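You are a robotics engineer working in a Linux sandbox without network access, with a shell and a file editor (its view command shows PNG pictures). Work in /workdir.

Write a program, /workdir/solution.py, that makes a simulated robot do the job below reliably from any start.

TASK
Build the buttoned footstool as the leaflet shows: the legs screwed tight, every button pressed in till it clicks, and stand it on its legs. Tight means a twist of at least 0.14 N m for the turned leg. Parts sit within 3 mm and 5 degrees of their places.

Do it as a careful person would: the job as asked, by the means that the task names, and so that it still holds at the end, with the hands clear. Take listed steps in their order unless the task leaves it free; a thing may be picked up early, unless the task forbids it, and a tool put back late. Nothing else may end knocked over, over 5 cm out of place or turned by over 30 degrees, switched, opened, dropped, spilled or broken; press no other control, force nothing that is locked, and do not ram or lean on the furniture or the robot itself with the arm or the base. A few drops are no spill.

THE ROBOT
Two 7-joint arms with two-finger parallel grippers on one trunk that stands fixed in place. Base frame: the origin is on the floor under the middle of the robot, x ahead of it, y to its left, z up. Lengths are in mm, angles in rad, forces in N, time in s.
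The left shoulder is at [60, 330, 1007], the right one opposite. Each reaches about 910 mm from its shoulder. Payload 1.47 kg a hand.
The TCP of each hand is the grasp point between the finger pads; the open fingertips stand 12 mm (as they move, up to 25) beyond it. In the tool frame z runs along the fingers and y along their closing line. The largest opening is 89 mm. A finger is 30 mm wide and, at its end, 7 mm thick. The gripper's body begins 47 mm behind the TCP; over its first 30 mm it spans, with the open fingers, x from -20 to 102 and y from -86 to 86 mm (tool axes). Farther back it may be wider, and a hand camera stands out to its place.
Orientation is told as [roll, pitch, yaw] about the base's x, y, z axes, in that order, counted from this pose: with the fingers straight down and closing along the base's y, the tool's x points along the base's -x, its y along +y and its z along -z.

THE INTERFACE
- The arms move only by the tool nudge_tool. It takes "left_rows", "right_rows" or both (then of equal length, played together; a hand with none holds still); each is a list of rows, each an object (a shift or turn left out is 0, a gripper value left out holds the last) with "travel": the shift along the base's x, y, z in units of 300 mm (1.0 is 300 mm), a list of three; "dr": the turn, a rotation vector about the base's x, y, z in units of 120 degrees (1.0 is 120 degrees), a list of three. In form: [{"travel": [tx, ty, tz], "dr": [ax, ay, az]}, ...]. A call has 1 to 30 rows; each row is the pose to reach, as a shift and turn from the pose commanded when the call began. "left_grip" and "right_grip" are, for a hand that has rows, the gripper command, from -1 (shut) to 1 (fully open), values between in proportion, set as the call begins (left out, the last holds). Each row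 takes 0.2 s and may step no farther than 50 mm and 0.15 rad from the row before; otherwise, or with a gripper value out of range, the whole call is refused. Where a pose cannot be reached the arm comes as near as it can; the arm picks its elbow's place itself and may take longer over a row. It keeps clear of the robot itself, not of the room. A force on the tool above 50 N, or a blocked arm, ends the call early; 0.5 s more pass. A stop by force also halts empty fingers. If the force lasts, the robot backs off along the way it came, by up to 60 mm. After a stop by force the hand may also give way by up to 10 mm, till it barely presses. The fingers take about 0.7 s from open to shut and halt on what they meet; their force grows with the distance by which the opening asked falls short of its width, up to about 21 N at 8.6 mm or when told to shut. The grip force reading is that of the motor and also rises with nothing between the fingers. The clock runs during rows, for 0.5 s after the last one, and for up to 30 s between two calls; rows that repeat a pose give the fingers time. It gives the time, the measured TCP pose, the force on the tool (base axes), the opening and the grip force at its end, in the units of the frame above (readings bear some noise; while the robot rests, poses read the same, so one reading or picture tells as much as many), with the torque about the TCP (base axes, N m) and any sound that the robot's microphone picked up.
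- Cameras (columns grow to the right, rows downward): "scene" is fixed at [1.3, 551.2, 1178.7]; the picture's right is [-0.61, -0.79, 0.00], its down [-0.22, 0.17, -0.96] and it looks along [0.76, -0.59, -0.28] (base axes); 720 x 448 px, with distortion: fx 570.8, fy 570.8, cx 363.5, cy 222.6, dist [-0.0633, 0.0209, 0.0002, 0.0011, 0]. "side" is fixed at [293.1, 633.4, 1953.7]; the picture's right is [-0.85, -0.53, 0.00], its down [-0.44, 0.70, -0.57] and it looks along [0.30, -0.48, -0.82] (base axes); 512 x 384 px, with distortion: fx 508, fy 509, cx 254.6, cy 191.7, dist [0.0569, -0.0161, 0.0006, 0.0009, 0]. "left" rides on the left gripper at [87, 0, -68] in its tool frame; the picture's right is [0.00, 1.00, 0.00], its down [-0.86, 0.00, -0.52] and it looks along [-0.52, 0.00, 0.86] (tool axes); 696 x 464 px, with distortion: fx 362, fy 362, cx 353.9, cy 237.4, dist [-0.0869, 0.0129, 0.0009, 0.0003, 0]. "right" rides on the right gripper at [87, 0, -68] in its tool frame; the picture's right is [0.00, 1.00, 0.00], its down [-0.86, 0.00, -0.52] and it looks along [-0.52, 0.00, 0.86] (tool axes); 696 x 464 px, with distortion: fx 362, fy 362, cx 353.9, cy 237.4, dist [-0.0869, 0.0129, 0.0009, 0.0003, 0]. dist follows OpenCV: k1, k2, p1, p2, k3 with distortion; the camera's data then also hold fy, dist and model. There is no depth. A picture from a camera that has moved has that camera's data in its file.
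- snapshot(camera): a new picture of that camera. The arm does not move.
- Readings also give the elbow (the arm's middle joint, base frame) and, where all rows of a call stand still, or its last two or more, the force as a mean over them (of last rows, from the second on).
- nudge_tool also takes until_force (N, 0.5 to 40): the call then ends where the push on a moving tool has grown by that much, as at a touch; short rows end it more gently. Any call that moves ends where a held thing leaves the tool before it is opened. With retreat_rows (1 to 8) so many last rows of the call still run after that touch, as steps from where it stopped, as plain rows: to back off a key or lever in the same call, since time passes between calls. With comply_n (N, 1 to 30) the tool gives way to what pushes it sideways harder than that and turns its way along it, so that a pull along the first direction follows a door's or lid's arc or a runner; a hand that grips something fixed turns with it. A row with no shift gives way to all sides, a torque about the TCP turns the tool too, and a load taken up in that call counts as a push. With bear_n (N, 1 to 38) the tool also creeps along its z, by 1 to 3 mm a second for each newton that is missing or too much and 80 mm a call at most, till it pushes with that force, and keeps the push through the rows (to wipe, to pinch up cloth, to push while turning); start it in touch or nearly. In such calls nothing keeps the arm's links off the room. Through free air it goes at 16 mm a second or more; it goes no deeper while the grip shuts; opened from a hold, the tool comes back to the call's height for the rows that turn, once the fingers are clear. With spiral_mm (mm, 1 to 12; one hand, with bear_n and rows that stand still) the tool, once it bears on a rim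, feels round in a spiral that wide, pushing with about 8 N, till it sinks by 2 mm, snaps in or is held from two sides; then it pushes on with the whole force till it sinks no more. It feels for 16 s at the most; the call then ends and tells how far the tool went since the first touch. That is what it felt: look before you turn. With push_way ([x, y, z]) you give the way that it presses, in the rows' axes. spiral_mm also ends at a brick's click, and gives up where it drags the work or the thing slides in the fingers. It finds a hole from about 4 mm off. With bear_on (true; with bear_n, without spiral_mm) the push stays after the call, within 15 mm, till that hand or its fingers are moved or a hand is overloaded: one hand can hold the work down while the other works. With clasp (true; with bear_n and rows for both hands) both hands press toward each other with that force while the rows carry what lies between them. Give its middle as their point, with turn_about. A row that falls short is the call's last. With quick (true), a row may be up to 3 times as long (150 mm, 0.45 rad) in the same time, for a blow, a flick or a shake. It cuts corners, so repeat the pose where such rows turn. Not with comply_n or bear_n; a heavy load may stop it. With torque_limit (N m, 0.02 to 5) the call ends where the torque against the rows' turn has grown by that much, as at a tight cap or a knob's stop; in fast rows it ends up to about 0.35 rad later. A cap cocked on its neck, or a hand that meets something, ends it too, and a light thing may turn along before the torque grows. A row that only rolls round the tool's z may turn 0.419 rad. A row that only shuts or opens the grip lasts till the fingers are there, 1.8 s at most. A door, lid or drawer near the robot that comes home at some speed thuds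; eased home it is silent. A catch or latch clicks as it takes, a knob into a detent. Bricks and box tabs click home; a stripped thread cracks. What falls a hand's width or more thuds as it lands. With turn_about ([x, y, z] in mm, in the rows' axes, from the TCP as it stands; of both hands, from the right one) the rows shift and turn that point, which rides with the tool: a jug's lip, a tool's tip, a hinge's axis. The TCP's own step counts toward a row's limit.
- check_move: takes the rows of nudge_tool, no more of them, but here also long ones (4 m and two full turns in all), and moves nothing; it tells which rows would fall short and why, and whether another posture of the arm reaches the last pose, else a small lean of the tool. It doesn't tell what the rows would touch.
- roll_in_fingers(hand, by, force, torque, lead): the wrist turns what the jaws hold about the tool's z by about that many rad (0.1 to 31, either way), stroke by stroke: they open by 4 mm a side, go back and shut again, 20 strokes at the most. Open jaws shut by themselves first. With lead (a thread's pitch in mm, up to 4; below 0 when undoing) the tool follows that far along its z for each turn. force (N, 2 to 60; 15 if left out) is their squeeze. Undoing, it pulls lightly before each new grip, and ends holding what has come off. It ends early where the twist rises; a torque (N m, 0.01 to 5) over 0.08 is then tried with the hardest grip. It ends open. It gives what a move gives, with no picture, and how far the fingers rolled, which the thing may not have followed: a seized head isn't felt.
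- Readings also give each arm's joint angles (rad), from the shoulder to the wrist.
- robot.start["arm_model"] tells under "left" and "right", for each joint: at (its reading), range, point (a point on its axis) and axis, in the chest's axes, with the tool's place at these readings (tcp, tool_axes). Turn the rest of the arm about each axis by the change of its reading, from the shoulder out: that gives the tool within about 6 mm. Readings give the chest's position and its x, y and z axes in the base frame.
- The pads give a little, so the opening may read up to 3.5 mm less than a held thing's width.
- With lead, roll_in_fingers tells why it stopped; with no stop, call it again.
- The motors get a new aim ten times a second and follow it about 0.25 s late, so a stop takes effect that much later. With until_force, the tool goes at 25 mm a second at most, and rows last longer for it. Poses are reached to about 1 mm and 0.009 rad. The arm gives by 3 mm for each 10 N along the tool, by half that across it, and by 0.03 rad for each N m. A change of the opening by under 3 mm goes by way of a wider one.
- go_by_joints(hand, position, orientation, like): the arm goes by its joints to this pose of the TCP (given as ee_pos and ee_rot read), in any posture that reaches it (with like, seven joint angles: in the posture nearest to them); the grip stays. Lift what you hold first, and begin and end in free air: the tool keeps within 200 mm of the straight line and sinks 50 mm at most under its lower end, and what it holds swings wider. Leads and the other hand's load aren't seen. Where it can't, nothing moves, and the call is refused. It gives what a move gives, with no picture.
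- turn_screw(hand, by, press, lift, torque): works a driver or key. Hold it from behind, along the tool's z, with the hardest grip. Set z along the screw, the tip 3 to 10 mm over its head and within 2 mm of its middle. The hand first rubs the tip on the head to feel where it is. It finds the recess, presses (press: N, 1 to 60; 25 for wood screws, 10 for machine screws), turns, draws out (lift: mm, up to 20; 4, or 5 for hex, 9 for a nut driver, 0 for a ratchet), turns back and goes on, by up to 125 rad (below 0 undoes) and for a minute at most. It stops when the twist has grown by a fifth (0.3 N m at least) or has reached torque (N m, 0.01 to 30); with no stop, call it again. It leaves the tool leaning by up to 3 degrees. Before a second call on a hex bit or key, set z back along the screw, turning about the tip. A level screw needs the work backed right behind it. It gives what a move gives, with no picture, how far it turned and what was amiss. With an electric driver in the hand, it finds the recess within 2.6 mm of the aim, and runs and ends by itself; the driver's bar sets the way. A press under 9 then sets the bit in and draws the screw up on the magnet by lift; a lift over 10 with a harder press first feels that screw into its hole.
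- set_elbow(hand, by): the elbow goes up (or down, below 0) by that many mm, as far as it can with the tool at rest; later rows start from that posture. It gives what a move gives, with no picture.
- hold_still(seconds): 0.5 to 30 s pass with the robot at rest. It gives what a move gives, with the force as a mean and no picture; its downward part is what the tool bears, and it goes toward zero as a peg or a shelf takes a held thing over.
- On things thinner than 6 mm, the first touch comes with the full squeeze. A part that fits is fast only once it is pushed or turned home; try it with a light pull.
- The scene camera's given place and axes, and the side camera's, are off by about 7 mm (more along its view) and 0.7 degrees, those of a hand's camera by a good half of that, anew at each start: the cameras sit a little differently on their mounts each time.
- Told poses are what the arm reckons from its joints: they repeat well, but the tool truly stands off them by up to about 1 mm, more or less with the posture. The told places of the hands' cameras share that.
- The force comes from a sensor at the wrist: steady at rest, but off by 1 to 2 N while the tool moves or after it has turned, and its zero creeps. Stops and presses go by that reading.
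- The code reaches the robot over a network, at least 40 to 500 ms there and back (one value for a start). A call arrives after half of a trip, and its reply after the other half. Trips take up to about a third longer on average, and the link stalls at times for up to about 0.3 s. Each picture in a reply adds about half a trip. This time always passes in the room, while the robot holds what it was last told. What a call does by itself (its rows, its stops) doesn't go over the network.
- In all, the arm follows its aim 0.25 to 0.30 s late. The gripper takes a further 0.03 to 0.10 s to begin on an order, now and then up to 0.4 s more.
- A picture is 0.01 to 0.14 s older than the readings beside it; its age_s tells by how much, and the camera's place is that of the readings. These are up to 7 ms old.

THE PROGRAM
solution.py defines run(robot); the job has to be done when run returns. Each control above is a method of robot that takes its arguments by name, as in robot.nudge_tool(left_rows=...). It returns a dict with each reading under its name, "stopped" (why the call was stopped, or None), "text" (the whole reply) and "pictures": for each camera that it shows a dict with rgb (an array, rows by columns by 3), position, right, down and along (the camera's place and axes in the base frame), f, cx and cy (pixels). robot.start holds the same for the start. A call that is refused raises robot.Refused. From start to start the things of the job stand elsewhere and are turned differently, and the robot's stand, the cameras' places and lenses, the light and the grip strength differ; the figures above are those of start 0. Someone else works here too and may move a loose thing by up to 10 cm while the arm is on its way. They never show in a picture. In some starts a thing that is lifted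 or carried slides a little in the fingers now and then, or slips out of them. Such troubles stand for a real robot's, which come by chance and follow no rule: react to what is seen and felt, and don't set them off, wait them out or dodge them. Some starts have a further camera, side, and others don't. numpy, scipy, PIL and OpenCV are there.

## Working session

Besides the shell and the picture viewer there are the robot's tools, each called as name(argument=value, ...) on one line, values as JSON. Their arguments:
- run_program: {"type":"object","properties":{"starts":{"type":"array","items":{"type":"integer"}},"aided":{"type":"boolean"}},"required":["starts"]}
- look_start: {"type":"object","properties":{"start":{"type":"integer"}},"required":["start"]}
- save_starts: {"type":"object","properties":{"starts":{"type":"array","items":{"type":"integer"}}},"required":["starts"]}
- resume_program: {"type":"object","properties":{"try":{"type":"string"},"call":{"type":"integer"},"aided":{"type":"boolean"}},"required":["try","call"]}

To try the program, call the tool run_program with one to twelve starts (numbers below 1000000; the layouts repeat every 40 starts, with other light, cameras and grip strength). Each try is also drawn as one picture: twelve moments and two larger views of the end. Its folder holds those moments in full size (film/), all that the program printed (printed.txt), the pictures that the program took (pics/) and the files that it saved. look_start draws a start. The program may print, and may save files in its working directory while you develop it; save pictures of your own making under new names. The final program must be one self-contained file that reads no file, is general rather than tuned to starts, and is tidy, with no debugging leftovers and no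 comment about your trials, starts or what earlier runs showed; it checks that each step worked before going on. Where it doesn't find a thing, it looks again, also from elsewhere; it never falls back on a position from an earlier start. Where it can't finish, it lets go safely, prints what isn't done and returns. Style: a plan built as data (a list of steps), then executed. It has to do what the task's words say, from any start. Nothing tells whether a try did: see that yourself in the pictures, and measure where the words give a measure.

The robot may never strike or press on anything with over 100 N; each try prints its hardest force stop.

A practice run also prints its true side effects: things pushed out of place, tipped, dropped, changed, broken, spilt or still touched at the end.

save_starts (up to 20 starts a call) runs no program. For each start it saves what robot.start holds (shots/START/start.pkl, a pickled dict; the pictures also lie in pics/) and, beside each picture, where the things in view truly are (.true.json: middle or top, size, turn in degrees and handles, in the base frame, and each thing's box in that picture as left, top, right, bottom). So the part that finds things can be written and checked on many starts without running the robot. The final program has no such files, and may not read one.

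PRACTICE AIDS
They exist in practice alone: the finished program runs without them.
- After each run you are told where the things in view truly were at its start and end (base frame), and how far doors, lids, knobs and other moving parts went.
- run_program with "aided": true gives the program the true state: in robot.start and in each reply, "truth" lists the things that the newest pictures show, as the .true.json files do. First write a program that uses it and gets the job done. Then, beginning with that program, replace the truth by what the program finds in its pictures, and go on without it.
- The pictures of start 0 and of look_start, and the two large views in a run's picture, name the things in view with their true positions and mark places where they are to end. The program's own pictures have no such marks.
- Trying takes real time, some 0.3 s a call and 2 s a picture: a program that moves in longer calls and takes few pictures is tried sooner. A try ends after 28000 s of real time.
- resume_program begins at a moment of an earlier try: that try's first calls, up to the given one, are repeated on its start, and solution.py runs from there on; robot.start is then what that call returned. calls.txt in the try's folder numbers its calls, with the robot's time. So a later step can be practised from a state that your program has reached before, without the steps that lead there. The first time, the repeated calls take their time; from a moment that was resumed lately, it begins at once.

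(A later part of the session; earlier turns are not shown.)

```bash
cd /workdir && cat src/e_job.py | head -480
```

```text
# ---------------------------------------------------------------- the job

TIGHT = 0.25  # N m
PITCH = 1.25
HOOK = 38  # the slope of the finger that goes under the pad
STEEP = 52  # the pad's slope at which that finger can slide deeper
REST = {LEFT: (470, 380, 1060), RIGHT: (470, -270, 1060)}
OTHER = {LEFT: RIGHT, RIGHT: LEFT}

# Places and attitudes (lean, way, spin) from which the left hand sees all parts; the right hand mirrors them.
TOUR = [((600, 90, 970), (0, 0, 20)), ((660, 0, 960), (12, -30, 120)), ((650, 30, 960), (25, -15, 195)),
        ((680, 210, 990), (25, 0, 180)), ((700, 160, 960), (15, -20, 290))]


def search_pattern(spacing):
    """Level offsets: a spot itself, twice, then a ring about it."""
    return [0 * X] * 2 + [turn(Z, angle) @ X * spacing for angle in range(0, 360, 60)]


def between(stages, count):
    """So many rows of numbers from each stage to the next."""
    return [row for pair in zip(stages, stages[1:]) for row in np.linspace(*pair, count + 1)[1:]]


def sloped(toe, way, slope):
    """The pose of the pad when it slopes down toward its toe."""
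    axes = turn(Z, way) @ turn(Y, slope)
    return Pose(toe - axes @ TOE, axes)


def under(heel, way, slope, width, overlap):
    """The tool's pose when its sloping lower finger reaches some way under the pad's heel."""
    axes = tool_axes(90 - slope, way, 270)
    return Pose(heel - axes @ [0, -width / 2, tip_length(width) - overlap], axes)


class Job:
    """What is known of the parts, and the steps that put them together. Each step can be begun anew."""

    def __init__(self, robot):
        self.rig = Rig(robot)
        self.board = None  # the kit's board: its origin under the middle button, y along their row
        self.bounds = None  # the near, right and left bounds of the free room on the board
        self.fixtures = []  # the table, the board and its racks, as blocks
        self.frame = None
        self.pad = None
        self.pad_place = None
        self.rack = []  # the legs' places in their rack
        self.legs = []
        self.stray = None  # the pose of a leg that has fallen
        self.balked = []  # tool poses on the way to which the fingers met something
        self.buttons = []
        self.taken = None  # the right hand's pose where it took the leg or button that it holds
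        self.held = None  # the pose of that part in the hand
        self.hinge = None  # the tool's axis about which it leans from that part
        self.surveys = 0
        self.quarters = 0
        self.filled = []
        self.strokes = 0
        self.padded = False
        self.fastened = []

    # ---- looking

    def park(self, hand):
        rest = Pose(REST[hand], tool_axes(0, 0, SIDE[hand] * 150))
        if np.linalg.norm(self.rig.aim[hand].at - rest.at) > 5:
            self.rig.travel(hand, rest)

    def tour(self, rise):
        """Pictures of the whole work place, by one hand after the other."""
        views = []
        for hand in (RIGHT, LEFT):
            side = SIDE[hand]
            self.park(OTHER[hand])
            for (x, y, z), (lean, way, spin) in TOUR:
                self.rig.travel(hand, Pose([x, side * y, z + rise], tool_axes(lean, side * way, side * spin)))
                views.append(self.rig.look(hand))
        self.park(LEFT)
        return views

    def viewpoints(self, hand, point):
        """Pictures of a place, each from somewhere else."""
        way = self.rig.bearing(hand, point)
        for lean, swing, distance in ((30, 0, 175), (35, 20, 230), (30, -20, 200)):
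            axes = tool_axes(lean, way + SIDE[hand] * swing)
            stand = Pose(point - axes @ [-35, 0, distance], axes)
            if self.rig.reaches(hand, stand):
                self.rig.travel(hand, stand)
                yield self.rig.look(hand)

    def see_frame(self, views):
        frame = find_frame(views, self.frame, self.board.at[2])
        if frame is None:
            raise Trouble("the frame was not found")
        self.frame = frame

    def see_pad(self, views):
        """Finds the pad and, if it is over the stool, the stool too."""
        for view in views:
            pad = find_pad([view], self.pad, self.board.at[2])
            if pad is not None:
                self.pad = pad
                if self.pad_is_up():
                    self.frame = find_stool(view, self.frame, pad)
                return
        raise Trouble("the pad was not found")

    def pad_is_up(self):
        return self.pad.at[2] > self.board.at[2] + LEG_LENGTH + THICKNESS

    def rail_toward(self, way):
        """The middle of the upturned frame's rail that faces most nearly a given way."""
        middles = self.frame.world(np.r_[np.eye(3)[:2], -np.eye(3)[:2]] * [HALF_LENGTH - RAIL / 2, HALF_WIDTH - RAIL / 2, 0])
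        return max(middles, key=lambda middle: unit(middle - self.frame.at) @ way)

    def feel_height(self, point):
        rig = self.rig
        over = Pose(point + tip_length(SHUT) * Z, tool_axes(0, 0))
        rig.travel(LEFT, over + 120 * Z)
        rig.move(LEFT, over + 9 * Z, SHUT, rest=2)
        if not rig.shift(LEFT, -18 * Z, step=1, until_force=3):
            raise Trouble("the fingers did not meet the frame")
        height = rig.pose(LEFT).at[2] - tip_length(SHUT) + 0.8
        log('felt', height, point[2])
        rig.move(LEFT, over + 120 * Z, OPEN)
        return height

    def survey(self):
        """Finds the parts, the free room between them, and how the hand cameras sit."""
        rig = self.rig
        self.surveys += 1
        views = self.tour(30 * (self.surveys - 1))
        self.frame = calibrate(views)[0]
        frame, rig.mounts, rig.tints = calibrate(views, self.feel_height(self.rail_toward(-X)))
        self.frame = same_way(frame, Pose(Z, turn(Z, -90)))
        for view in views:
            view.remount(rig.mounts[view.hand])
            view.tint = rig.tints[view.hand]
        floor = frame + -THICKNESS * Z
        self.legs, self.buttons = find_legs(views, floor), find_buttons(views, floor)
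        self.pad = find_pad(views[::-1], Pose(Z), floor.at[2])
        if len(self.legs) < len(SOCKETS) or len(self.buttons) < len(HOLES) or self.pad is None:
            raise Trouble("not all parts were found")
        self.rack, self.pad_place = list(self.legs), same_way(self.pad, Pose(Z))
        row = sorted(self.buttons, key=lambda button: button[1])
        self.board = Pose(at_height(np.mean(row, axis=0), floor.at[2]), turn(Z, heading(row[-1] - row[0]) - 90))
        self.bounds = (24, self.board.local(self.legs)[:, 1].max() + 33, self.board.local(self.pad.at)[1] - 89)
        self.fixtures = [(self.board + -9 * Z, 999, 999), (self.board @ Pose(142 * X), 170, 355),
                         (self.board + 30 * Z, 15, 195), (Pose(np.mean(self.legs, axis=0), self.board.axes), 68, 63),
                         *[(self.pad @ Pose([x, 0, -PAD_THICKNESS]), 8, 60) for x in (70, -70)]]

    def room(self):
        tops = [(leg + LEG_LENGTH * Z, 17) for leg in [*self.legs, *self.frame.world(SOCKETS[self.filled])]]
        tops += [(button, 11) for button in self.buttons]
        return Room(self.fixtures + frame_blocks(self.frame) + [(Pose(top), radius, radius) for top, radius in tops]
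                    + [(self.pad, PAD_LENGTH / 2, PAD_WIDTH / 2)] * (len(self.filled) < len(SOCKETS)))

    def settled(self, pose, corners, lift):
        """The nearest pose that keeps the corners in the free room, the lowest of them just above the board."""
        near, right, left = self.bounds
        points = self.board.local(pose.world(corners))
        low, high = points.min(0), points.max(0)
        return pose + self.board.axes @ [max(near - low[0], 0), max(right - low[1], 0) + min(left - high[1], 0),
                                         lift - low[2]]

    # ---- after trouble

    def let_go(self, keep=False):
        """Sets down what the hands hold and draws them clear; a leg or button may be kept for another go."""
        rig = self.rig
        rig.aim = {hand: rig.pose(hand) for hand in SIDE}
        if not rig.holds(RIGHT):
            self.taken = None
        if self.taken is not None:
            rig.shift(RIGHT, max(REST[RIGHT][2] - 20 - rig.aim[RIGHT].at[2], 0) * (Z - 0.1 * X), step=15)
            if keep:
                return
            rig.travel(RIGHT, self.taken + 180 * Z)
            self.taken = None
        holding = [hand for hand in SIDE if rig.holds(hand)]
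        if holding:
            rig.move_both({hand: rig.aim[hand] + -180 * Z for hand in holding}, step=6, until_force=3)
        for hand in SIDE:
            if rig.aim[hand].at[2] < REST[hand][2] - 20:
                rig.grip(hand, max(rig.width(hand) + 14, 38))
                rig.move(hand, rig.aim[hand].back(45), step=15)
                rig.shift(hand, max(REST[hand][2] - 40 - rig.aim[hand].at[2], 0) * (Z - 0.2 * X))

    def take_stock(self):
        """Looks at everything anew, and slides the upturned frame back if it is out of its place."""
        if self.board is None:
            return
        views = self.tour(95)
        floor = self.board.at[2]
        self.pad = find_pad(views, self.pad, floor) or self.pad
        if self.padded:
            self.level_pad()
        elif not self.pad_is_up():
            frame = find_frame(views, self.frame, floor)
            if frame is None and len(self.filled) == len(SOCKETS):
                frame = find_frame_on_side(views, self.frame, floor)
            self.frame = frame or self.frame
        self.buttons += [top for top in find_buttons(views, self.board) if abs(self.board.local(top)[0]) < 10
                         and all(flat_distance(top, known) > HEAD_WIDTH for known in self.buttons)]
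        self.legs = [leg for leg in find_legs(views, self.board) if flat_distance(self.rack, leg).min() < 4]
        if self.taken is None and len(self.legs) + len(self.filled) < len(SOCKETS):
            self.stray = find_stray_leg(views, self.board, self.room())
        log('stock', self.frame.at, self.frame.axes[:, 2], self.pad.at, len(self.legs), len(self.buttons))
        if self.frame.axes[2, 2] > 0.7 and self.stray is None:
            self.turn_frame(self.quarters)

    # ---- a leg that has fallen

    def aloft(self, hand, tool):
        """A pose above another, clear of all parts and with the wrist a little nearer to the shoulder."""
        lifted = Pose(at_height(tool.back(55).at, max(self.board.at[2] + 205, tool.at[2] + 140)), tool.axes)
        return lifted.swung(lifted.at, turn(Z, self.rig.bearing(hand, tool.at)) @ Y, -10)

    def reach_in(self, hands, tools, width, touch=None):
        """Brings a hand to the roomiest and steepest of some poses, the earlier the better. Tells which hand, if any."""
        rig = self.rig
        tools = [tool for tool in tools if tool.axes[2, 2] < -0.6 and abs(tool.back(WRIST).at[1]) < 380
                 and all(np.linalg.norm(tool.back(55).at - other.back(55).at) > 12 for other in self.balked)]
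        plays = self.room().play(tools, width)
        merits = [min(play, 3) - 3 * tool.axes[2, 2] - 3 * abs(tool.axes[2, 1]) - 2 * rank / len(tools)
                  for rank, (tool, play) in enumerate(zip(tools, plays))]
        for tool in (tools[rank] for rank in np.argsort(merits)[::-1] if plays[rank] > 0.5):
            for hand in hands:
                if rig.reaches(hand, tool.back(55), self.aloft(hand, tool)) and rig.clears_wall(hand, tool + 5 * X):
                    log('reach in', hand, tool.at, tool.axes[:, 2], width, self.room().play([tool], width))
                    self.park(OTHER[hand])
                    rig.travel(hand, self.aloft(hand, tool), TUCK[hand])
                    rig.move(hand, tool.back(55), None if rig.holds(hand) else width, step=20)
                    if rig.move(hand, tool.back(-6 if touch else 0), step=3, until_force=touch or 8) and not touch:
                        self.balked.append(tool)
                        raise Trouble("the fingers met something on their way")
                    return hand
        return None

    def draw_out(self, hand):
        tool = self.rig.aim[hand]
        self.rig.move(hand, tool + 25 * Z if self.rig.holds(hand) else tool.back(55), step=8)
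        self.rig.move(hand, self.aloft(hand, tool), step=25)

    def lay_on_deck(self, hand, held):
        """Puts the held leg down inside the frame, so that the right hand can get at its foot."""
        room = self.room()
        spots = sorted(self.frame.world([[x, y, 16 - DECK_DEPTH] for x in range(-60, 61, 15) for y in range(-45, 46, 15)]),
                       key=lambda spot: flat_distance(spot, self.rig.arms[RIGHT].shoulder))
        legs = [top_side(Pose(spot, turn(Z, way) @ turn(Y, -93.5)) @ Pose(-BELLY * Z))
                for way in (60, 45, 75, -15, 0, 95, -45) for spot in spots]
        legs = [leg for leg in legs if room.clearance(leg.world([[0, y, z] for y in (12, -12) for z in (-STUD, FOOT)])).min() > 12]
        handy = [leg for leg, play in zip(legs, room.play([leg @ leg_grip(FOOT, 48, 0, 0, 5) for leg in legs], 36)) if play > 6]
        for choice in (handy, legs):
            tools = [leg @ Pose(0 * Z, turn(Z, roll)) @ held.inverse() for leg in choice for roll in range(0, 360, 12)]
            if self.reach_in([hand], tools, self.rig.width(hand) + 4, touch=2):
                self.rig.grip(hand, self.rig.width(hand) + 9)
                return
        raise Trouble("no place was found to lay the leg down")

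    def drag_leg(self, leg):
        """Two fingertips press on the fallen leg and draw it to where there is more room. Tells whether they could."""
        room = self.room()
        spine = leg.world(np.linspace(-5 * Z, FOOT * Z, 12))
        ways = [sign * unit(at_height(axis, 0)) for axis in leg.axes.T[1:] for sign in (1, -1)]
        for shift in (distance * way for distance in range(25, 200, 10) for way in ways):
            if (room.clearance(np.linspace(spine, spine + shift, 20)).min() > 9
                    and room.play(grips_round(leg + shift, BELLY, [90], [8]), 50).max() > 3):
                hand = self.reach_in([RIGHT, LEFT], grips_round(leg, BELLY, [90, 75, 105], [-14]), 12, touch=3)
                if hand:
                    log('drag', shift)
                    self.rig.shift(hand, shift, step=4, until_force=8)
                    self.rig.shift(hand, 150 * Z - 30 * X, step=20)
                    return True
        return False

    def recover_leg(self):
        """Takes the fallen leg by its foot. Where it lies too awkwardly, it is moved first or left for later."""
        rig = self.rig
        for _ in range(5):
            leg, self.stray = self.stray, None
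            if leg is None:
                return
            if self.reach_in([RIGHT], grips_round(leg, FOOT, [24, 48], [14, 11]), 35):
                self.take(leg, KNOB)
                self.draw_out(RIGHT)
                return
            leans = [80, 95, 60, 112]
            hand = (self.reach_in([RIGHT, LEFT], grips_round(leg, BELLY, leans, [10, 7]), 40)
                    or self.reach_in([RIGHT, LEFT], grips_round(leg, FOOT, leans, [8]), 32))
            if hand:
                rig.grip(hand, SHUT)
                if not rig.holds(hand):
                    raise Trouble("the fingers missed the fallen leg")
                held = rig.pose(hand).inverse() @ leg
                self.draw_out(hand)
                self.lay_on_deck(hand, held)
                self.draw_out(hand)
            elif not self.drag_leg(leg):
                return
            self.take_stock()

    # ---- legs

    def pick_leg(self, lean):
        """Draws the next leg from the rack."""
        rig = self.rig
        self.legs.sort(key=lambda leg: self.board.local(leg) @ [0.3, 1, 0])
        base = self.legs[-1]
        axes = tool_axes(lean, rig.bearing(RIGHT, base))
        rig.travel(RIGHT, Pose(base + 165 * Z, axes).back(6), TUCK[RIGHT])
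        rig.move(RIGHT, Pose(base + 120 * Z, axes).back(6), 50, rest=1)
        leg, share = LEG.fit([rig.look(RIGHT)], Pose(base), np.diag([3, 3, 0.3]))
        if share < 0.5:
            raise Trouble("the leg is not where it was")
        rig.move(RIGHT, Pose(leg.at + 75 * Z, axes).back(6), step=20)
        self.take(leg, KNOB)
        self.legs.pop()
        rig.follow({RIGHT: [rig.aim[RIGHT] + rise * Z for rise in (6, 12, 18, 30, 45, 63)]})

    def take(self, part, width):
        rig = self.rig
        rig.grip(RIGHT, SHUT)
        if abs(rig.width(RIGHT) - width) > 4:
            raise Trouble("the fingers missed the part")
        self.taken = rig.pose(RIGHT)
        self.held = self.taken.inverse() @ part
        self.hinge = np.sign(self.held.axes[0, 2]) * Y

    def upright(self, way):
        """The tool's axes when the held part is upright and the fingers lean a given way."""
        axes = self.held.axes.T
        return turn(Z, way - heading(np.cross(Z, axes @ self.hinge))) @ axes

    def see_held_leg(self, index):
        """Looks at the held leg and its socket with both hands."""
        rig = self.rig
        own, side, tool = rig.look(RIGHT), rig.look(LEFT), rig.pose(RIGHT)
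        side.hide_fingers(tool, rig.width(RIGHT))
        frame = find_frame([own, side], self.frame, self.board.at[2])
        self.frame = frame or self.frame
        socket = self.frame.world(SOCKETS[index])
        pixel = side.disc(socket, self.frame.axes, 7.5, 5)
        if pixel is not None:
            log('side off', socket - side.on_plane(pixel[None], socket)[0])
            side.origin += socket - side.on_plane(pixel[None], socket)[0]
        elif frame is None:
            raise Trouble("the socket was not found")
        self.held = tool.inverse() @ find_held_leg(side, own, tool @ self.held, tool)

    def set_leg(self, hand):
        """Stands a leg in the free socket nearest to a hand."""
        rig = self.rig
        index = min(set(range(len(SOCKETS))) - set(self.filled),
                    key=lambda free: flat_distance(self.frame.world(SOCKETS[free]), rig.arms[hand].shoulder))
        socket = self.frame.world(SOCKETS[index])
        way = rig.bearing(RIGHT, socket)

        def stud_at(offset):
            axes = self.upright(way)
            return Pose(self.frame.world(SOCKETS[index]) + offset - axes @ self.held.world(-STUD * Z), axes)

        if self.taken is None and self.stray is None and not self.legs:
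            self.take_stock()
        self.recover_leg()
        if self.taken is not None:
            way -= 40
            rig.travel(RIGHT, stud_at(110 * Z), TUCK[RIGHT])
        elif not self.legs:
            raise Trouble("no further leg could be taken up")
        watches = [Pose(socket + 55 * Z, tool_axes(32, way - side, 0)) @ Pose([35, 0, -225]) for side in (85, 70, 55, 40)]
        rig.travel(LEFT, next((watch for watch in watches if rig.reaches(LEFT, watch)), watches[-1]))
        if self.taken is None:
            self.pick_leg(np.interp(flat_distance(socket, rig.arms[RIGHT].shoulder), [660, 730], [15, 24]))
        for offset in search_pattern(1.4):
            rig.move(RIGHT, stud_at(30 * Z), step=25, rest=1)
            self.see_held_leg(index)
            if flat_distance(socket, self.frame.world(SOCKETS[index])) > 15:
                raise Trouble("the frame is not where it was")
            if np.linalg.norm(stud_at(30 * Z).at - rig.aim[RIGHT].at) > 5:
                rig.move(RIGHT, stud_at(30 * Z), step=10, rest=1)
                self.see_held_leg(index)
            rig.move(RIGHT, stud_at(offset + 5 * Z), step=15)
            rig.shift(RIGHT, -14 * Z, step=2, until_force=2.5)
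            depth = -self.frame.local((rig.pose(RIGHT) @ self.held).world(-STUD * Z))[2]
            log('peck', offset, (rig.pose(RIGHT) @ self.held).world(-STUD * Z) - self.frame.world(SOCKETS[index]))
            if depth > 6:
                break
        else:
            raise Trouble("the stud did not find its socket")
        rig.grip(RIGHT, 46)
        self.taken, self.strokes = None, 4
        rig.shift(RIGHT, 70 * Z, step=25)
        self.see_leg(hand, index)
        self.filled.append(index)

    def see_leg(self, hand, index):
        """The pose of the leg in a socket."""
        socket, gap = self.frame.world(SOCKETS[index]), self.strokes * PITCH
        self.park(OTHER[hand])
        self.rig.travel(hand, Pose(socket + 137 * Z, tool_axes(8, self.rig.bearing(hand, socket))), TUCK[hand])
        view = self.rig.look(hand)
        self.frame = find_frame([view], self.frame, self.board.at[2]) or self.frame
        leg, share = LEG.fit([view], self.frame @ Pose(SOCKETS[index] + gap * Z), np.diag([0.5, 0.5, 4]),
                             [0.006 * gap * X, 0.006 * gap * Y])
        log('leg', self.frame.local(leg.at), leg.axes[:, 2], share)
        if share < 0.5 or flat_distance(leg.at, socket) > 15:
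            raise Trouble("the leg does not stand where it should")
        return leg

    def screw_leg(self, hand):
        """Spins the last leg down with long, light strokes, then tightens it."""
        rig = self.rig
        socket = at_height(self.see_leg(hand, self.filled[-1]).at, self.frame.at[2])
        way = rig.bearing(hand, socket)
        middle = Pose(socket + 84 * Z, tool_axes(0, way))
        rig.move(hand, middle + 30 * Z, 42)
        rig.move(hand, middle, step=15)
        spare = np.degrees(rig.reply[hand + "_joint angles"][6])
        stroke = [middle.swung(middle.at, Z, angle + spare) for angle in np.linspace(160, -160, 15)]
        wind_up = [middle.swung(middle.at, Z, angle) for angle in np.linspace(0, 160 + spare, 10)[1:]]
        while self.strokes:
            self.strokes -= 1
            rig.follow({hand: wind_up})
            rig.grip(hand, KNOB - 4, rest=1)
            rig.follow({hand: stroke[1:]})
            rig.grip(hand, 38, rest=0)
            wind_up = stroke[-2::-1]
            if not self.strokes:
                rig.follow({hand: wind_up[:9]})
        reply = rig.call("roll_in_fingers", hand=hand, by=20, force=15, torque=TIGHT, lead=PITCH)
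        rig.aim[hand] = rig.pose(hand)
        rig.grip(hand, 50, rest=0)
        rig.move(hand, Pose(socket + 135 * Z, turn(turn(Z, way) @ Y, -8) @ rig.aim[hand].axes), step=25)
        why = (reply["stopped"] or "").replace("the torque asked for", f"{TIGHT} N m")
        if not any(float(twist) > 0.75 * TIGHT for twist in re.findall(r"([\d.]+) N m", why)):
            raise Trouble("the leg did not come tight")
        if self.see_leg(hand, self.filled[-1]).at[2] - socket[2] > 3:
            raise Trouble("the leg's collar does not sit on the frame")

    def turn_frame(self, quarters):
        """Slides the frame round by its left rail, to so many quarter turns from how it lay at first."""
        rig = self.rig
        self.quarters = quarters
        self.park(RIGHT)
        self.see_frame(self.viewpoints(LEFT, self.frame.at))
        for _ in range(3):
            rail = self.rail_toward(turn(Z, -20) @ Y)
            lean = np.interp(flat_distance(rail, rig.arms[LEFT].shoulder), [760, 850], [12, 35])
            pinch = self.frame.inverse() @ Pose(rail - (18 - lean / 4) * Z,
                                                tool_axes(lean, heading(rail - self.frame.at) - 90)).back(24)
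            corners = np.vstack([FRAME_CORNERS, pinch.world([[x, y, 0] for x in (20, -20) for y in (34, -34)])])
            goal = self.settled(Pose([self.board.at[0], 5, 0], turn(Z, 90 * quarters - 90) @ self.board.axes), corners, 0)
            angle = np.degrees(self.frame.turn_to(goal)[2])
            if abs(angle) < 4 and flat_distance(self.frame.at, goal.at) < (20 if quarters else 50):
                return
            rig.travel(LEFT, self.frame @ pinch + [-30, 0, 130])
            rig.move(LEFT, self.frame @ pinch + 35 * Z, 34)
            rig.move(LEFT, self.frame @ pinch, step=15)
            rig.grip(LEFT, SHUT)
            if abs(rig.width(LEFT) - RAIL) > 4:
                raise Trouble("the fingers missed the rail")
            first, self.frame = self.frame, self.frame.toward(goal, 0.5)
            path = [self.settled(first.swung(first.at, Z, share * angle) + share ** 3 * (goal.at - first.at), corners, 1.5)
                    for share in np.linspace(0, 1, 29)]
            rig.follow({LEFT: [pose @ pinch for pose in path + [goal]]})
            rig.grip(LEFT, 32)
            self.frame = goal
            rig.shift(LEFT, 30 * Z)
            rig.shift(LEFT, [-40, 15, 100])
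            self.see_frame(self.viewpoints(LEFT, self.frame.at))
        raise Trouble("the frame did not come to its place")

    # ---- turning the stool over

    def tumble(self, grips, angle, place):
        """Both hands roll the stool toward the robot, close above the board."""
        middle = self.frame.world([0, 0, -THICKNESS / 2])
        slide = self.board.world([*place, 0]) - middle
```

```bash
cd /workdir && sed -n 480,840p src/e_job.py; cat src/f_plan.py
```

```text
        slide = self.board.world([*place, 0]) - middle
        path = [self.settled(self.frame.swung(middle, self.frame.axes[:, 0], -angle * share) + share * slide, STOOL_CORNERS, 4)
                for share in np.linspace(0, 1, 29)]
        path.append(self.settled(path[-1], STOOL_CORNERS, 0))
        self.rig.follow({hand: [pose @ grip for pose in path] for hand, grip in grips.items()})
        self.frame = path[-1]

    def tip_on_side(self):
        """Takes the two far legs and lays the stool on its long side."""
        rig = self.rig
        self.park(LEFT)
        grips = {hand: Pose(SOCKETS[0] * [side, -1, 0] + 76 * Z, tool_axes(50, -90 - side * 70, 0)).back(6)
                 for hand, side in SIDE.items()}
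        for hand in (RIGHT, LEFT):
            rig.travel(hand, (self.frame @ grips[hand]).back(60) + 70 * Z, TUCK[hand])
        rig.move_both({hand: (self.frame @ grip).back(55) for hand, grip in grips.items()}, 55)
        rig.move_both({hand: self.frame @ grip for hand, grip in grips.items()}, step=15)
        rig.grip(SIDE, SHUT)
        if any(abs(rig.width(hand) - KNOB) > 5 for hand in SIDE):
            raise Trouble("the fingers missed a leg")
        self.tumble(grips, 90, (self.bounds[0] + 110, self.board.local(self.frame.at)[1]))

    def stand_up(self):
        """One hand after the other changes over to a short rail; then they set the stool on its legs."""
        rig = self.rig
        grips = {hand: Pose([side * (HALF_LENGTH - 3), 0, -THICKNESS / 2], turn(X, 90) @ tool_axes(45, 90 + side * 90, 0))
                 for hand, side in SIDE.items()}
        for hand, grip in grips.items():
            if rig.holds(hand):
                rig.grip(hand, 55)
                rig.move(hand, rig.aim[hand].back(60), step=20)
                seen, share = STOOL.fit([rig.look(hand)], self.frame, np.diag([4, 4, 1]), 0.02 * np.eye(3), reach=8)
                log('side', seen.at, seen.at - self.frame.at, np.degrees(self.frame.turn_to(seen)), share)
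                if share < 0.6 or flat_distance(seen.at, self.frame.at) > 9:
                    raise Trouble("the stool does not lie where it should")
                rig.shift(hand, 90 * Z)
            rig.travel(hand, (self.frame @ grip).back(70) + [-50, 0, 90], TUCK[hand])
            rig.move(hand, (self.frame @ grip).back(60), 66)
            rig.move(hand, self.frame @ grip, step=15)
            rig.grip(hand, SHUT)
            if abs(rig.width(hand) - THICKNESS) > 5:
                raise Trouble("the fingers missed the rail")
        self.tumble(grips, np.degrees(np.arccos(-self.frame.axes[2, 2])), (self.bounds[0] + 108, self.bounds[2] - 222))
        rig.grip(SIDE, 54)
        rig.move_both({hand: rig.aim[hand].back(46).dipped(16) + 3 * Z for hand in SIDE}, step=12)
        rig.move_both({hand: rig.aim[hand] + 120 * Z for hand in SIDE})

    def turn_over(self):
        if self.frame.axes[2, 2] > 0.7:
            self.tip_on_side()
        if self.frame.axes[2, 2] > -0.7:
            self.stand_up()
        self.park(LEFT)
        self.see_frame(self.viewpoints(RIGHT, self.seat().at))
        if self.frame.axes[2, 2] > 0:
            raise Trouble("the stool does not stand on its legs")

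    # ---- the pad

    def seat(self):
        """Where the pad belongs in the upright stool, its toe to the right."""
        return same_way(self.frame @ Pose((RECESS - THICKNESS - PAD_THICKNESS) * Z, turn(X, 180)), Pose(Z, turn(Z, -90)))

    def level_pad(self):
        """Notes that the pad lies flat in the recess. If it is off by more than its play, the stool has moved."""
        seat = self.seat()
        self.pad = same_way(Pose(at_height(self.pad.at, seat.at[2]), turn(Z, heading(self.pad.axes[:, 0]))), seat)
        if flat_distance(self.pad.world(HOLES), seat.world(HOLES)).max() > 3:
            self.frame = self.pad @ seat.inverse() @ self.frame
        self.padded = True

    def pusher(self, spot, out):
        """The hand, its pose and the way with which shut fingers meet a spot of the pad's side."""
        rig = self.rig
        edge, inward = self.pad.world(spot), -unit(at_height(self.pad.axes @ out, 0))
        hand = min(SIDE, key=lambda side: flat_distance(edge, rig.arms[side].shoulder))
        lean = np.interp(flat_distance(edge, rig.arms[hand].shoulder), [660, 830, 865], [6, 38, 50])
        tool = poke(edge - 11 * Z, tool_axes(lean, rig.bearing(hand, edge)))
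        tips = tool.world([[x, y, tip_length(SHUT) - z] for x in range(-15, 16, 2) for y in (7, -7) for z in range(18)])
        return hand, tool + -((tips[tips[:, 2] < edge[2]] - edge) @ inward).max() * inward, inward

    def push_pad(self, goal, extra):
        """Pushes the pad toward a place, where it stands farthest out of it, or highest, and the hand has room."""
        rig = self.rig
        goal = same_way(goal, self.pad)
        half = np.array([PAD_LENGTH, PAD_WIDTH, 0]) / 2

        def excess(spot, out):
            low = spot - PAD_THICKNESS * Z
            return (goal.local(self.pad.world(low)) - low) @ out

        spots = [(half * (out + share * np.cross(Z, out)), out, abs(share)) for out in (X, Y, -X, -Y) for share in (0, 0.6, -0.6)]
        for spot, out, _ in sorted(spots, key=lambda one: 2.5 * one[2] - excess(*one[:2]) - 0.2 * self.pad.world(half * one[1])[2]):
            hand, tool, inward = self.pusher(spot, out)
            if self.room().play([tool + -8 * inward], SHUT)[0] > 0 and rig.reaches(hand, tool):
                break
        else:
            raise Trouble("there is no room to push the pad")
        rise = 60 if self.pad_is_up() else 150
        log('push', hand, spot, excess(spot, out))
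        self.park(OTHER[hand])
        rig.travel(hand, (tool + (rise * Z - 8 * inward)).back(rise / 4))
        rig.move(hand, tool + (25 * Z - 8 * inward), SHUT, step=25, rest=1)
        rig.move(hand, tool + -8 * inward, step=12)
        rig.move(hand, tool + (min(excess(spot, out), 40) + extra) * inward, step=1.5, until_force=6)
        rig.shift(hand, -6 * inward, step=3)
        rig.shift(hand, 25 * Z)
        rig.move(hand, (rig.aim[hand] + (rise - 25) * Z).back(rise / 4), 50)

    def free_heel(self):
        """The pose from which a finger can hook the pad's near end. A fallen pad is first pushed back toward its place."""
        place = self.pad_place @ Pose(-3 * X)
        for pushes in range(10):
            self.see_pad(self.viewpoints(LEFT, self.pad.at))
            self.pad = same_way(self.pad, place)
            ahead = unit(at_height(self.pad.axes[:, 0], 0))
            start = under(self.pad.world(HEEL) - 10 * ahead, heading(ahead), HOOK, 80, 9)
            log('pad', self.pad.at, heading(ahead), self.pad.world(HEEL), self.pad.axes[:, 2])
            if (np.abs((place.local(self.pad.world(HOLES)) - HOLES) * [1, 0.35, 0]).max() < 13 + pushes ** 2 / 2
                    and self.room().play([start + (4 * Z + on * ahead) for on in (0, 12)], 80).min() > 0):
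                return start
            self.push_pad(place, 0)
        raise Trouble("no finger fits under the pad")

    def pick_pad(self, start):
        """Hooks a finger under the pad's near end, raises that end, takes a deeper hold and lifts."""
        rig = self.rig
        way = heading(self.pad.axes[:, 0])
        ahead = turn(Z, way) @ X
        rig.travel(LEFT, start + 90 * Z, -0.3, cocked=True)
        rig.move(LEFT, start + 6 * Z, 80, step=20, rest=1)
        rig.shift(LEFT, -9 * Z, step=1, until_force=2)
        log('board touch', rig.pose(LEFT).at - start.at)
        rig.move(LEFT, Pose(at_height(start.at, rig.pose(LEFT).at[2] + 0.8) + 12 * ahead, start.axes), step=2)
        toe = at_height(self.pad.world(TOE), self.board.at[2])
        slopes = np.linspace(1 + np.degrees((self.pad.world(HEEL)[2] - toe[2]) / PAD_LENGTH), STEEP, 29)
        heels = [sloped(toe + (2 + slope / 12) * ahead, way, slope).world(HEEL) for slope in slopes]
        rig.follow({LEFT: [under(heel, way, max(slope, HOOK), 80, 9) for heel, slope in zip(heels, slopes)]})
        rig.move(LEFT, under(heels[-1], way, STEEP, 80, 35), step=3)
        for width in (68, 56, 44):
            rig.move(LEFT, under(heels[-1], way, STEEP, width, 35), width)
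        rig.move(LEFT, under(heels[-1], way, STEEP, PAD_THICKNESS, 35), SHUT, rest=2)
        if abs(rig.width(LEFT) - PAD_THICKNESS) > 5:
            raise Trouble("the fingers do not hold the pad")
        rig.shift(LEFT, 22 * Z, step=8)
        return under(HEEL, 0, 0, PAD_THICKNESS, 34).inverse()

    def carry_pad(self, held):
        """Swings the pad nearly level over its own place, so that it never hangs steeply from a height; then over the stool."""
        rig = self.rig
        pad = rig.aim[LEFT] @ held
        heel, place, way = pad.world(HEEL), self.pad_place.world([-55, 32, 0]), min(heading(pad.axes[:, 0]), 0)
        for share, veer, slope, height in ((0.3, -10, 52, 30), (0.6, -18, 42, 60), (0.9, -19, 29, 112), (1, -22, 14, 176)):
            pose = sloped((self.board.at[2] + height) * Z, veer + (1 - share) * way, slope)
            pose += at_height(heel + share * (place - heel) - pose.world(HEEL), 0)
            rig.travel(LEFT, pose @ held.inverse(), -0.3, stride=1)
        over = sloped(self.seat().world(TOE + [-10, 0, 60]), heading(self.seat().axes[:, 0]), 14)
        rig.move(LEFT, over @ held.inverse(), step=12)

    def see_held_pad(self, held):
        """The pad's pose in the left hand, as the right hand's camera sees it."""
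        view, tool = self.rig.look(RIGHT), self.rig.pose(LEFT)
        pad = fit_marks(view, tool @ held, EYELETS, search=18, free=True) or find_pad([view], tool @ held, self.board.at[2])
        if pad is None or not self.rig.holds(LEFT):
            raise Trouble("the pad was not found in the hand")
        log('pad in hand', (tool @ held).local(pad.at), np.degrees((tool @ held).turn_to(pad)))
        self.pad, self.frame = pad, find_stool(view, self.frame, pad)
        return tool.inverse() @ pad

    def lay_pad(self):
        """Puts one corner of the toe into the recess, then the other, and lets the heel down from a finger."""
        rig = self.rig
        start, watch = self.free_heel(), tool_axes(25, 60)
        rig.travel(RIGHT, Pose(self.seat().at - watch @ [-10, 0, 190], watch))
        self.see_frame([rig.look(RIGHT)])
        held = self.pick_pad(start)
        self.carry_pad(held)

        def tucked(aside, height, roll):
            pose = sloped(seat.world(TOE + [-9, aside, height]), way, 14)
            return pose.swung(pose.world(TOE - PAD_WIDTH / 2 * Y), pose.axes[:, 0], roll) @ held.inverse()

        for _ in range(3):
            held = self.see_held_pad(held)
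            seat = self.seat()
            way = heading(seat.axes[:, 0])
            stages = [(5, 24, 7), (5, 4, 7), (-2.8, 4, 7), (-2.8, 4, 0), (-1, 3, 0)]
            rig.move(LEFT, tucked(*stages[0]), step=8)
            rig.follow({LEFT: [tucked(*row) for row in between(stages, 7)]})
            held = self.see_held_pad(held)
            log('toe', seat.local(self.pad.world(TOE)) - TOE, np.degrees(seat.turn_to(self.pad)))
            if all(seat.local(self.pad.world(TOE + side * PAD_WIDTH / 2 * Y))[2] - TOE[2] < RECESS - 5 for side in (1, -1)):
                break
            rig.move(LEFT, tucked(0, 35, 0), step=8)
        rig.move(LEFT, sloped(seat.world(TOE - 4 * X), way, 7.5) @ held.inverse(), step=3)
        rig.shift(LEFT, 6.5 * seat.axes[:, 0], step=0.8, until_force=2)
        heel = (rig.pose(LEFT) @ held).world(HEEL)
        overlap = tip_length(PAD_THICKNESS) - held.world(HEEL)[2]
        log('overlap', overlap, seat.local(heel))
        for width in (46, 56, 66, 76):
            rig.move(LEFT, under(heel, way, 7.5, width, overlap), width)
        rig.follow({LEFT: [under(heel - drop * Z, way, slope, 76, reach) for slope, reach, drop in
                           between([(7.5, overlap, 0), (30, overlap, 0), (40, 0.7 * overlap, 0), (46, 0.25 * overlap, 2.5),
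                                    (52, -8, 5)], 7)]})
        rig.move(LEFT, rig.aim[LEFT].back(40) + 30 * Z, step=15)

    def fit_pad(self):
        """Lays the pad in and sees that it lies flat; while it rests on the rim, a fingertip pushes it home."""
        if not self.pad_is_up():
            self.lay_pad()
        for attempt in range(10):
            self.park(LEFT)
            self.see_pad(self.viewpoints(RIGHT, self.seat().at))
            log('laid', self.seat().local(self.pad.at), np.degrees(self.seat().turn_to(self.pad)))
            if not self.pad_is_up():
                break
            if self.pad.at[2] < self.seat().at[2] + RECESS / 2 and self.pad.axes[2, 2] > np.cos(np.radians(1.3)):
                self.level_pad()
                return
            self.push_pad(self.seat(), 1.5 + attempt / 3)
        raise Trouble("the pad does not lie flat in the frame")

    # ---- buttons

    def button_attitude(self, point):
        """The lean and way with which the right hand works at a point of the pad."""
        reach = flat_distance(point, self.rig.arms[RIGHT].shoulder)
        return np.interp(reach, [710, 800], [17, 29]), self.rig.bearing(RIGHT, point) - 18

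    def pick_button(self, lean):
        """Draws the next button from the rack."""
        rig = self.rig
        if not self.buttons:
            raise Trouble("no further button was found")
        self.buttons.sort(key=lambda button: button[1])
        top = self.buttons[-1]
        crowding = max(28 - self.board.local(self.frame.world(FRAME_CORNERS))[:, 0].min(), 0)
        axes = tool_axes(min(lean + crowding / 2, 30), heading(self.board.axes[:, 0]), 0)
        rig.travel(RIGHT, Pose(top + [-15 - crowding, 0, 175], axes))
        rig.move(RIGHT, Pose(top + 25 * Z, axes).back(18), 38, rest=1)
        head, share = HEAD.fit([rig.look(RIGHT)], Pose(top), np.diag([3, 3, 0.2]))
        log('head', head.at - top, share)
        if share < 0.5:
            raise Trouble("the button is not where it was")
        rig.move(RIGHT, Pose(head.at - HEAD_GRIP * Z, axes).back(18), step=10)
        self.take(head, HEAD_WIDTH)
        self.buttons.pop()
        rig.follow({RIGHT: [rig.aim[RIGHT] + [-crowding * (rise > 36), 0, rise]
                            for rise in (6, 14, 24, 36, 48, 70, 95, 120, 150, 175)]})

    def set_button(self, index):
        """Threads the next button into an eyelet, and on into the frame's hole below it."""
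        rig = self.rig
        eyelet = self.pad.world(HOLES[index])
        lean, way = self.button_attitude(eyelet)

        def tip_at(point):
            axes = self.upright(way)
            return Pose(point - axes @ self.held.world(STEM_TIP), axes)

        self.park(LEFT)
        if self.taken is None:
            self.pick_button(lean)
        else:
            rig.travel(RIGHT, tip_at(eyelet + 80 * Z))
        rig.clicked = False
        for count, ahead in enumerate((0, 2.2, -2.2, 0, 4.5, -4.5, 7, -7)):
            sight = self.upright(way) @ (self.held.world(STEM_TIP) - CAMERA)
            rig.move(RIGHT, tip_at(self.pad.world(PLAIN_CLOTH) + sight * 80 / sight[2]), step=30, rest=1)
            width = self.see_held_button()
            rig.move(RIGHT, tip_at(eyelet + (18 + count % 2 * 8) * Z), step=30, rest=1)
            view = rig.look(RIGHT)
            pixel = view.disc(eyelet, self.pad.axes, 5.5, 8)
            if pixel is None or abs(rig.width(RIGHT) - width) > 0.4:
                continue
            eyelet = view.on_plane(pixel[None], eyelet)[0]
            log('eyelet', eyelet - self.seat().world(HOLES[index]), rig.width(RIGHT) - width)
            rig.move(RIGHT, tip_at(eyelet + turn(Z, way) @ [ahead, 0, 5]), step=15)
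            rig.shift(RIGHT, -16 * Z, step=2, until_force=4)
            log('peck', ahead, (rig.pose(RIGHT) @ self.held).world(STEM_TIP) - eyelet)
            if self.stem_depth() > 6:
                rig.move(RIGHT, tip_at(self.seat().world(HOLES[index] - 33 * Z)), step=3, until_force=7)
                log('in', (rig.pose(RIGHT) @ self.held).world(STEM_TIP) - eyelet)
            if self.stem_depth() > 15:
                break
            self.held += min(self.stem_depth(), 0) * self.held.axes[:, 2]
            rig.move(RIGHT, tip_at(eyelet + 18 * Z), step=15)
        else:
            raise Trouble("the stem did not find its eyelet")
        rig.grip(RIGHT, 34, rest=1)
        self.taken = None
        rig.move(RIGHT, rig.aim[RIGHT].back(12) + 20 * Z)

    def see_held_button(self):
        """Finds how the button sits in the fingers. Gives their opening, which changes if it tips any further."""
        view, tool = self.rig.look(RIGHT), self.rig.pose(RIGHT)
        button = find_held_button(view, tool @ self.held)
        if button is None:
            raise Trouble("the button was not found in the hand")
        log('tip', button.world(STEM_TIP) - (tool @ self.held).world(STEM_TIP))
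        self.held = tool.inverse() @ button
        return self.rig.width(RIGHT)

    def stem_depth(self):
        return -self.pad.local((self.rig.pose(RIGHT) @ self.held).world(STEM_TIP))[2]

    def head_offsets(self, view, indices):
        """For those of the buttons that show in a picture, how far each stands from its hole in the frame."""
        offsets = {}
        for index in indices:
            top = self.seat().world(HOLES[index] + (HEAD_HEIGHT + 1) * Z)
            head, share = HEAD.fit([view], Pose(top), np.diag([2, 2, 1]))
            log('loose', head.at - top, share)
            if share > 0.6 and flat_distance(head.at, top) < 7:
                offsets[index] = at_height(head.at - top, 0)
        return offsets

    def centre_button(self, index, extra):
        """Shifts the pad within its play, so that a loose button comes over its hole."""
        for view in self.viewpoints(RIGHT, self.seat().at):
            loose, fast = self.head_offsets(view, [index]), self.head_offsets(view, self.fastened)
            if loose:
                self.pad = self.seat() + loose[index]
                self.frame += sum(fast.values()) / max(len(fast), 1)
                self.push_pad(self.seat(), extra)
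                self.pad = self.seat()
                self.park(LEFT)
                return
        raise Trouble("the button is not where it was")

    def press_button(self, index):
        """Presses on a button's head till it clicks."""
        rig = self.rig
        for attempt in range(4):
            if attempt:
                self.centre_button(index, 0.7 * (attempt - 1))
            top = self.seat().world(HOLES[index] + HEAD_HEIGHT * Z)
            touch = poke(top, tool_axes(*self.button_attitude(top), 0))
            if np.linalg.norm(rig.aim[RIGHT].turn_to(touch)) > 0.2:
                rig.travel(RIGHT, touch + 80 * Z)
            rig.move(RIGHT, touch + 10 * Z, SHUT, rest=1)
            rig.shift(RIGHT, -20 * Z, step=1.5, until_force=10)
            log('pressed', rig.pose(RIGHT).at - touch.at, int(rig.clicked))
            rig.move(RIGHT, touch + 50 * Z, 38)
            if rig.clicked:
                self.fastened.append(index)
                return
        raise Trouble("the button did not click")

    def inspect(self):
        """Sees that all the heads sit in their places, and takes the hands away."""
        unseen = set(self.fastened)
        for view in self.viewpoints(RIGHT, self.seat().at):
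            unseen -= set(self.head_offsets(view, unseen))
            if not unseen:
                self.park(RIGHT)
                return
        raise Trouble("not all the buttons sit in their places")


# ---------------------------------------------------------------- the plan

ATTEMPTS = 5
BUTTON_ORDER = {"middle left": 2, "middle": 0, "middle right": 1,
                "far left": 5, "far right": 3, "near left": 6, "near right": 4}

PLAN = [
    ("find the parts", Job.survey, ()),
    ("set the first leg in", Job.set_leg, (RIGHT,)),
    ("screw the first leg tight", Job.screw_leg, (RIGHT,)),
    ("slide the frame a quarter round", Job.turn_frame, (1,)),
    ("set the second leg in", Job.set_leg, (RIGHT,)),
    ("screw the second leg tight", Job.screw_leg, (RIGHT,)),
    ("slide the frame another quarter round", Job.turn_frame, (2,)),
    ("set the third leg in", Job.set_leg, (LEFT,)),
    ("screw the third leg tight", Job.screw_leg, (LEFT,)),
    ("set the fourth leg in", Job.set_leg, (RIGHT,)),
    ("screw the fourth leg tight", Job.screw_leg, (RIGHT,)),
    ("stand the stool on its legs", Job.turn_over, ()),
    ("lay the pad in", Job.fit_pad, ()),
    *[(f"{verb} the {place} button in", step, (index,)) for place, index in BUTTON_ORDER.items()
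      for verb, step in (("set", Job.set_button), ("press", Job.press_button))],
    ("look the stool over", Job.inspect, ()),
]


def carry_out(job, name, step, arguments):
    """Does one step, after trouble with a fresh look at everything. Tells whether it worked."""
    for attempt in range(ATTEMPTS):
        try:
            if attempt:
                job.let_go(keep=True)
                job.take_stock()
            step(job, *arguments)
            return True
        except Trouble as trouble:
            print(f"Trouble with '{name}': {trouble}")
    return False


def run(robot):
    job = Job(robot)
    steps = list(PLAN)
    while steps and carry_out(job, *steps[0]):
        steps.pop(0)
    if not steps:
        print("The footstool is built and stands on its legs.")
        return
    try:
        job.let_go()
    except Trouble as trouble:
        print(f"Trouble with letting go: {trouble}")
    print("Not done: " + "; ".join(name for name, *_ in steps))
```

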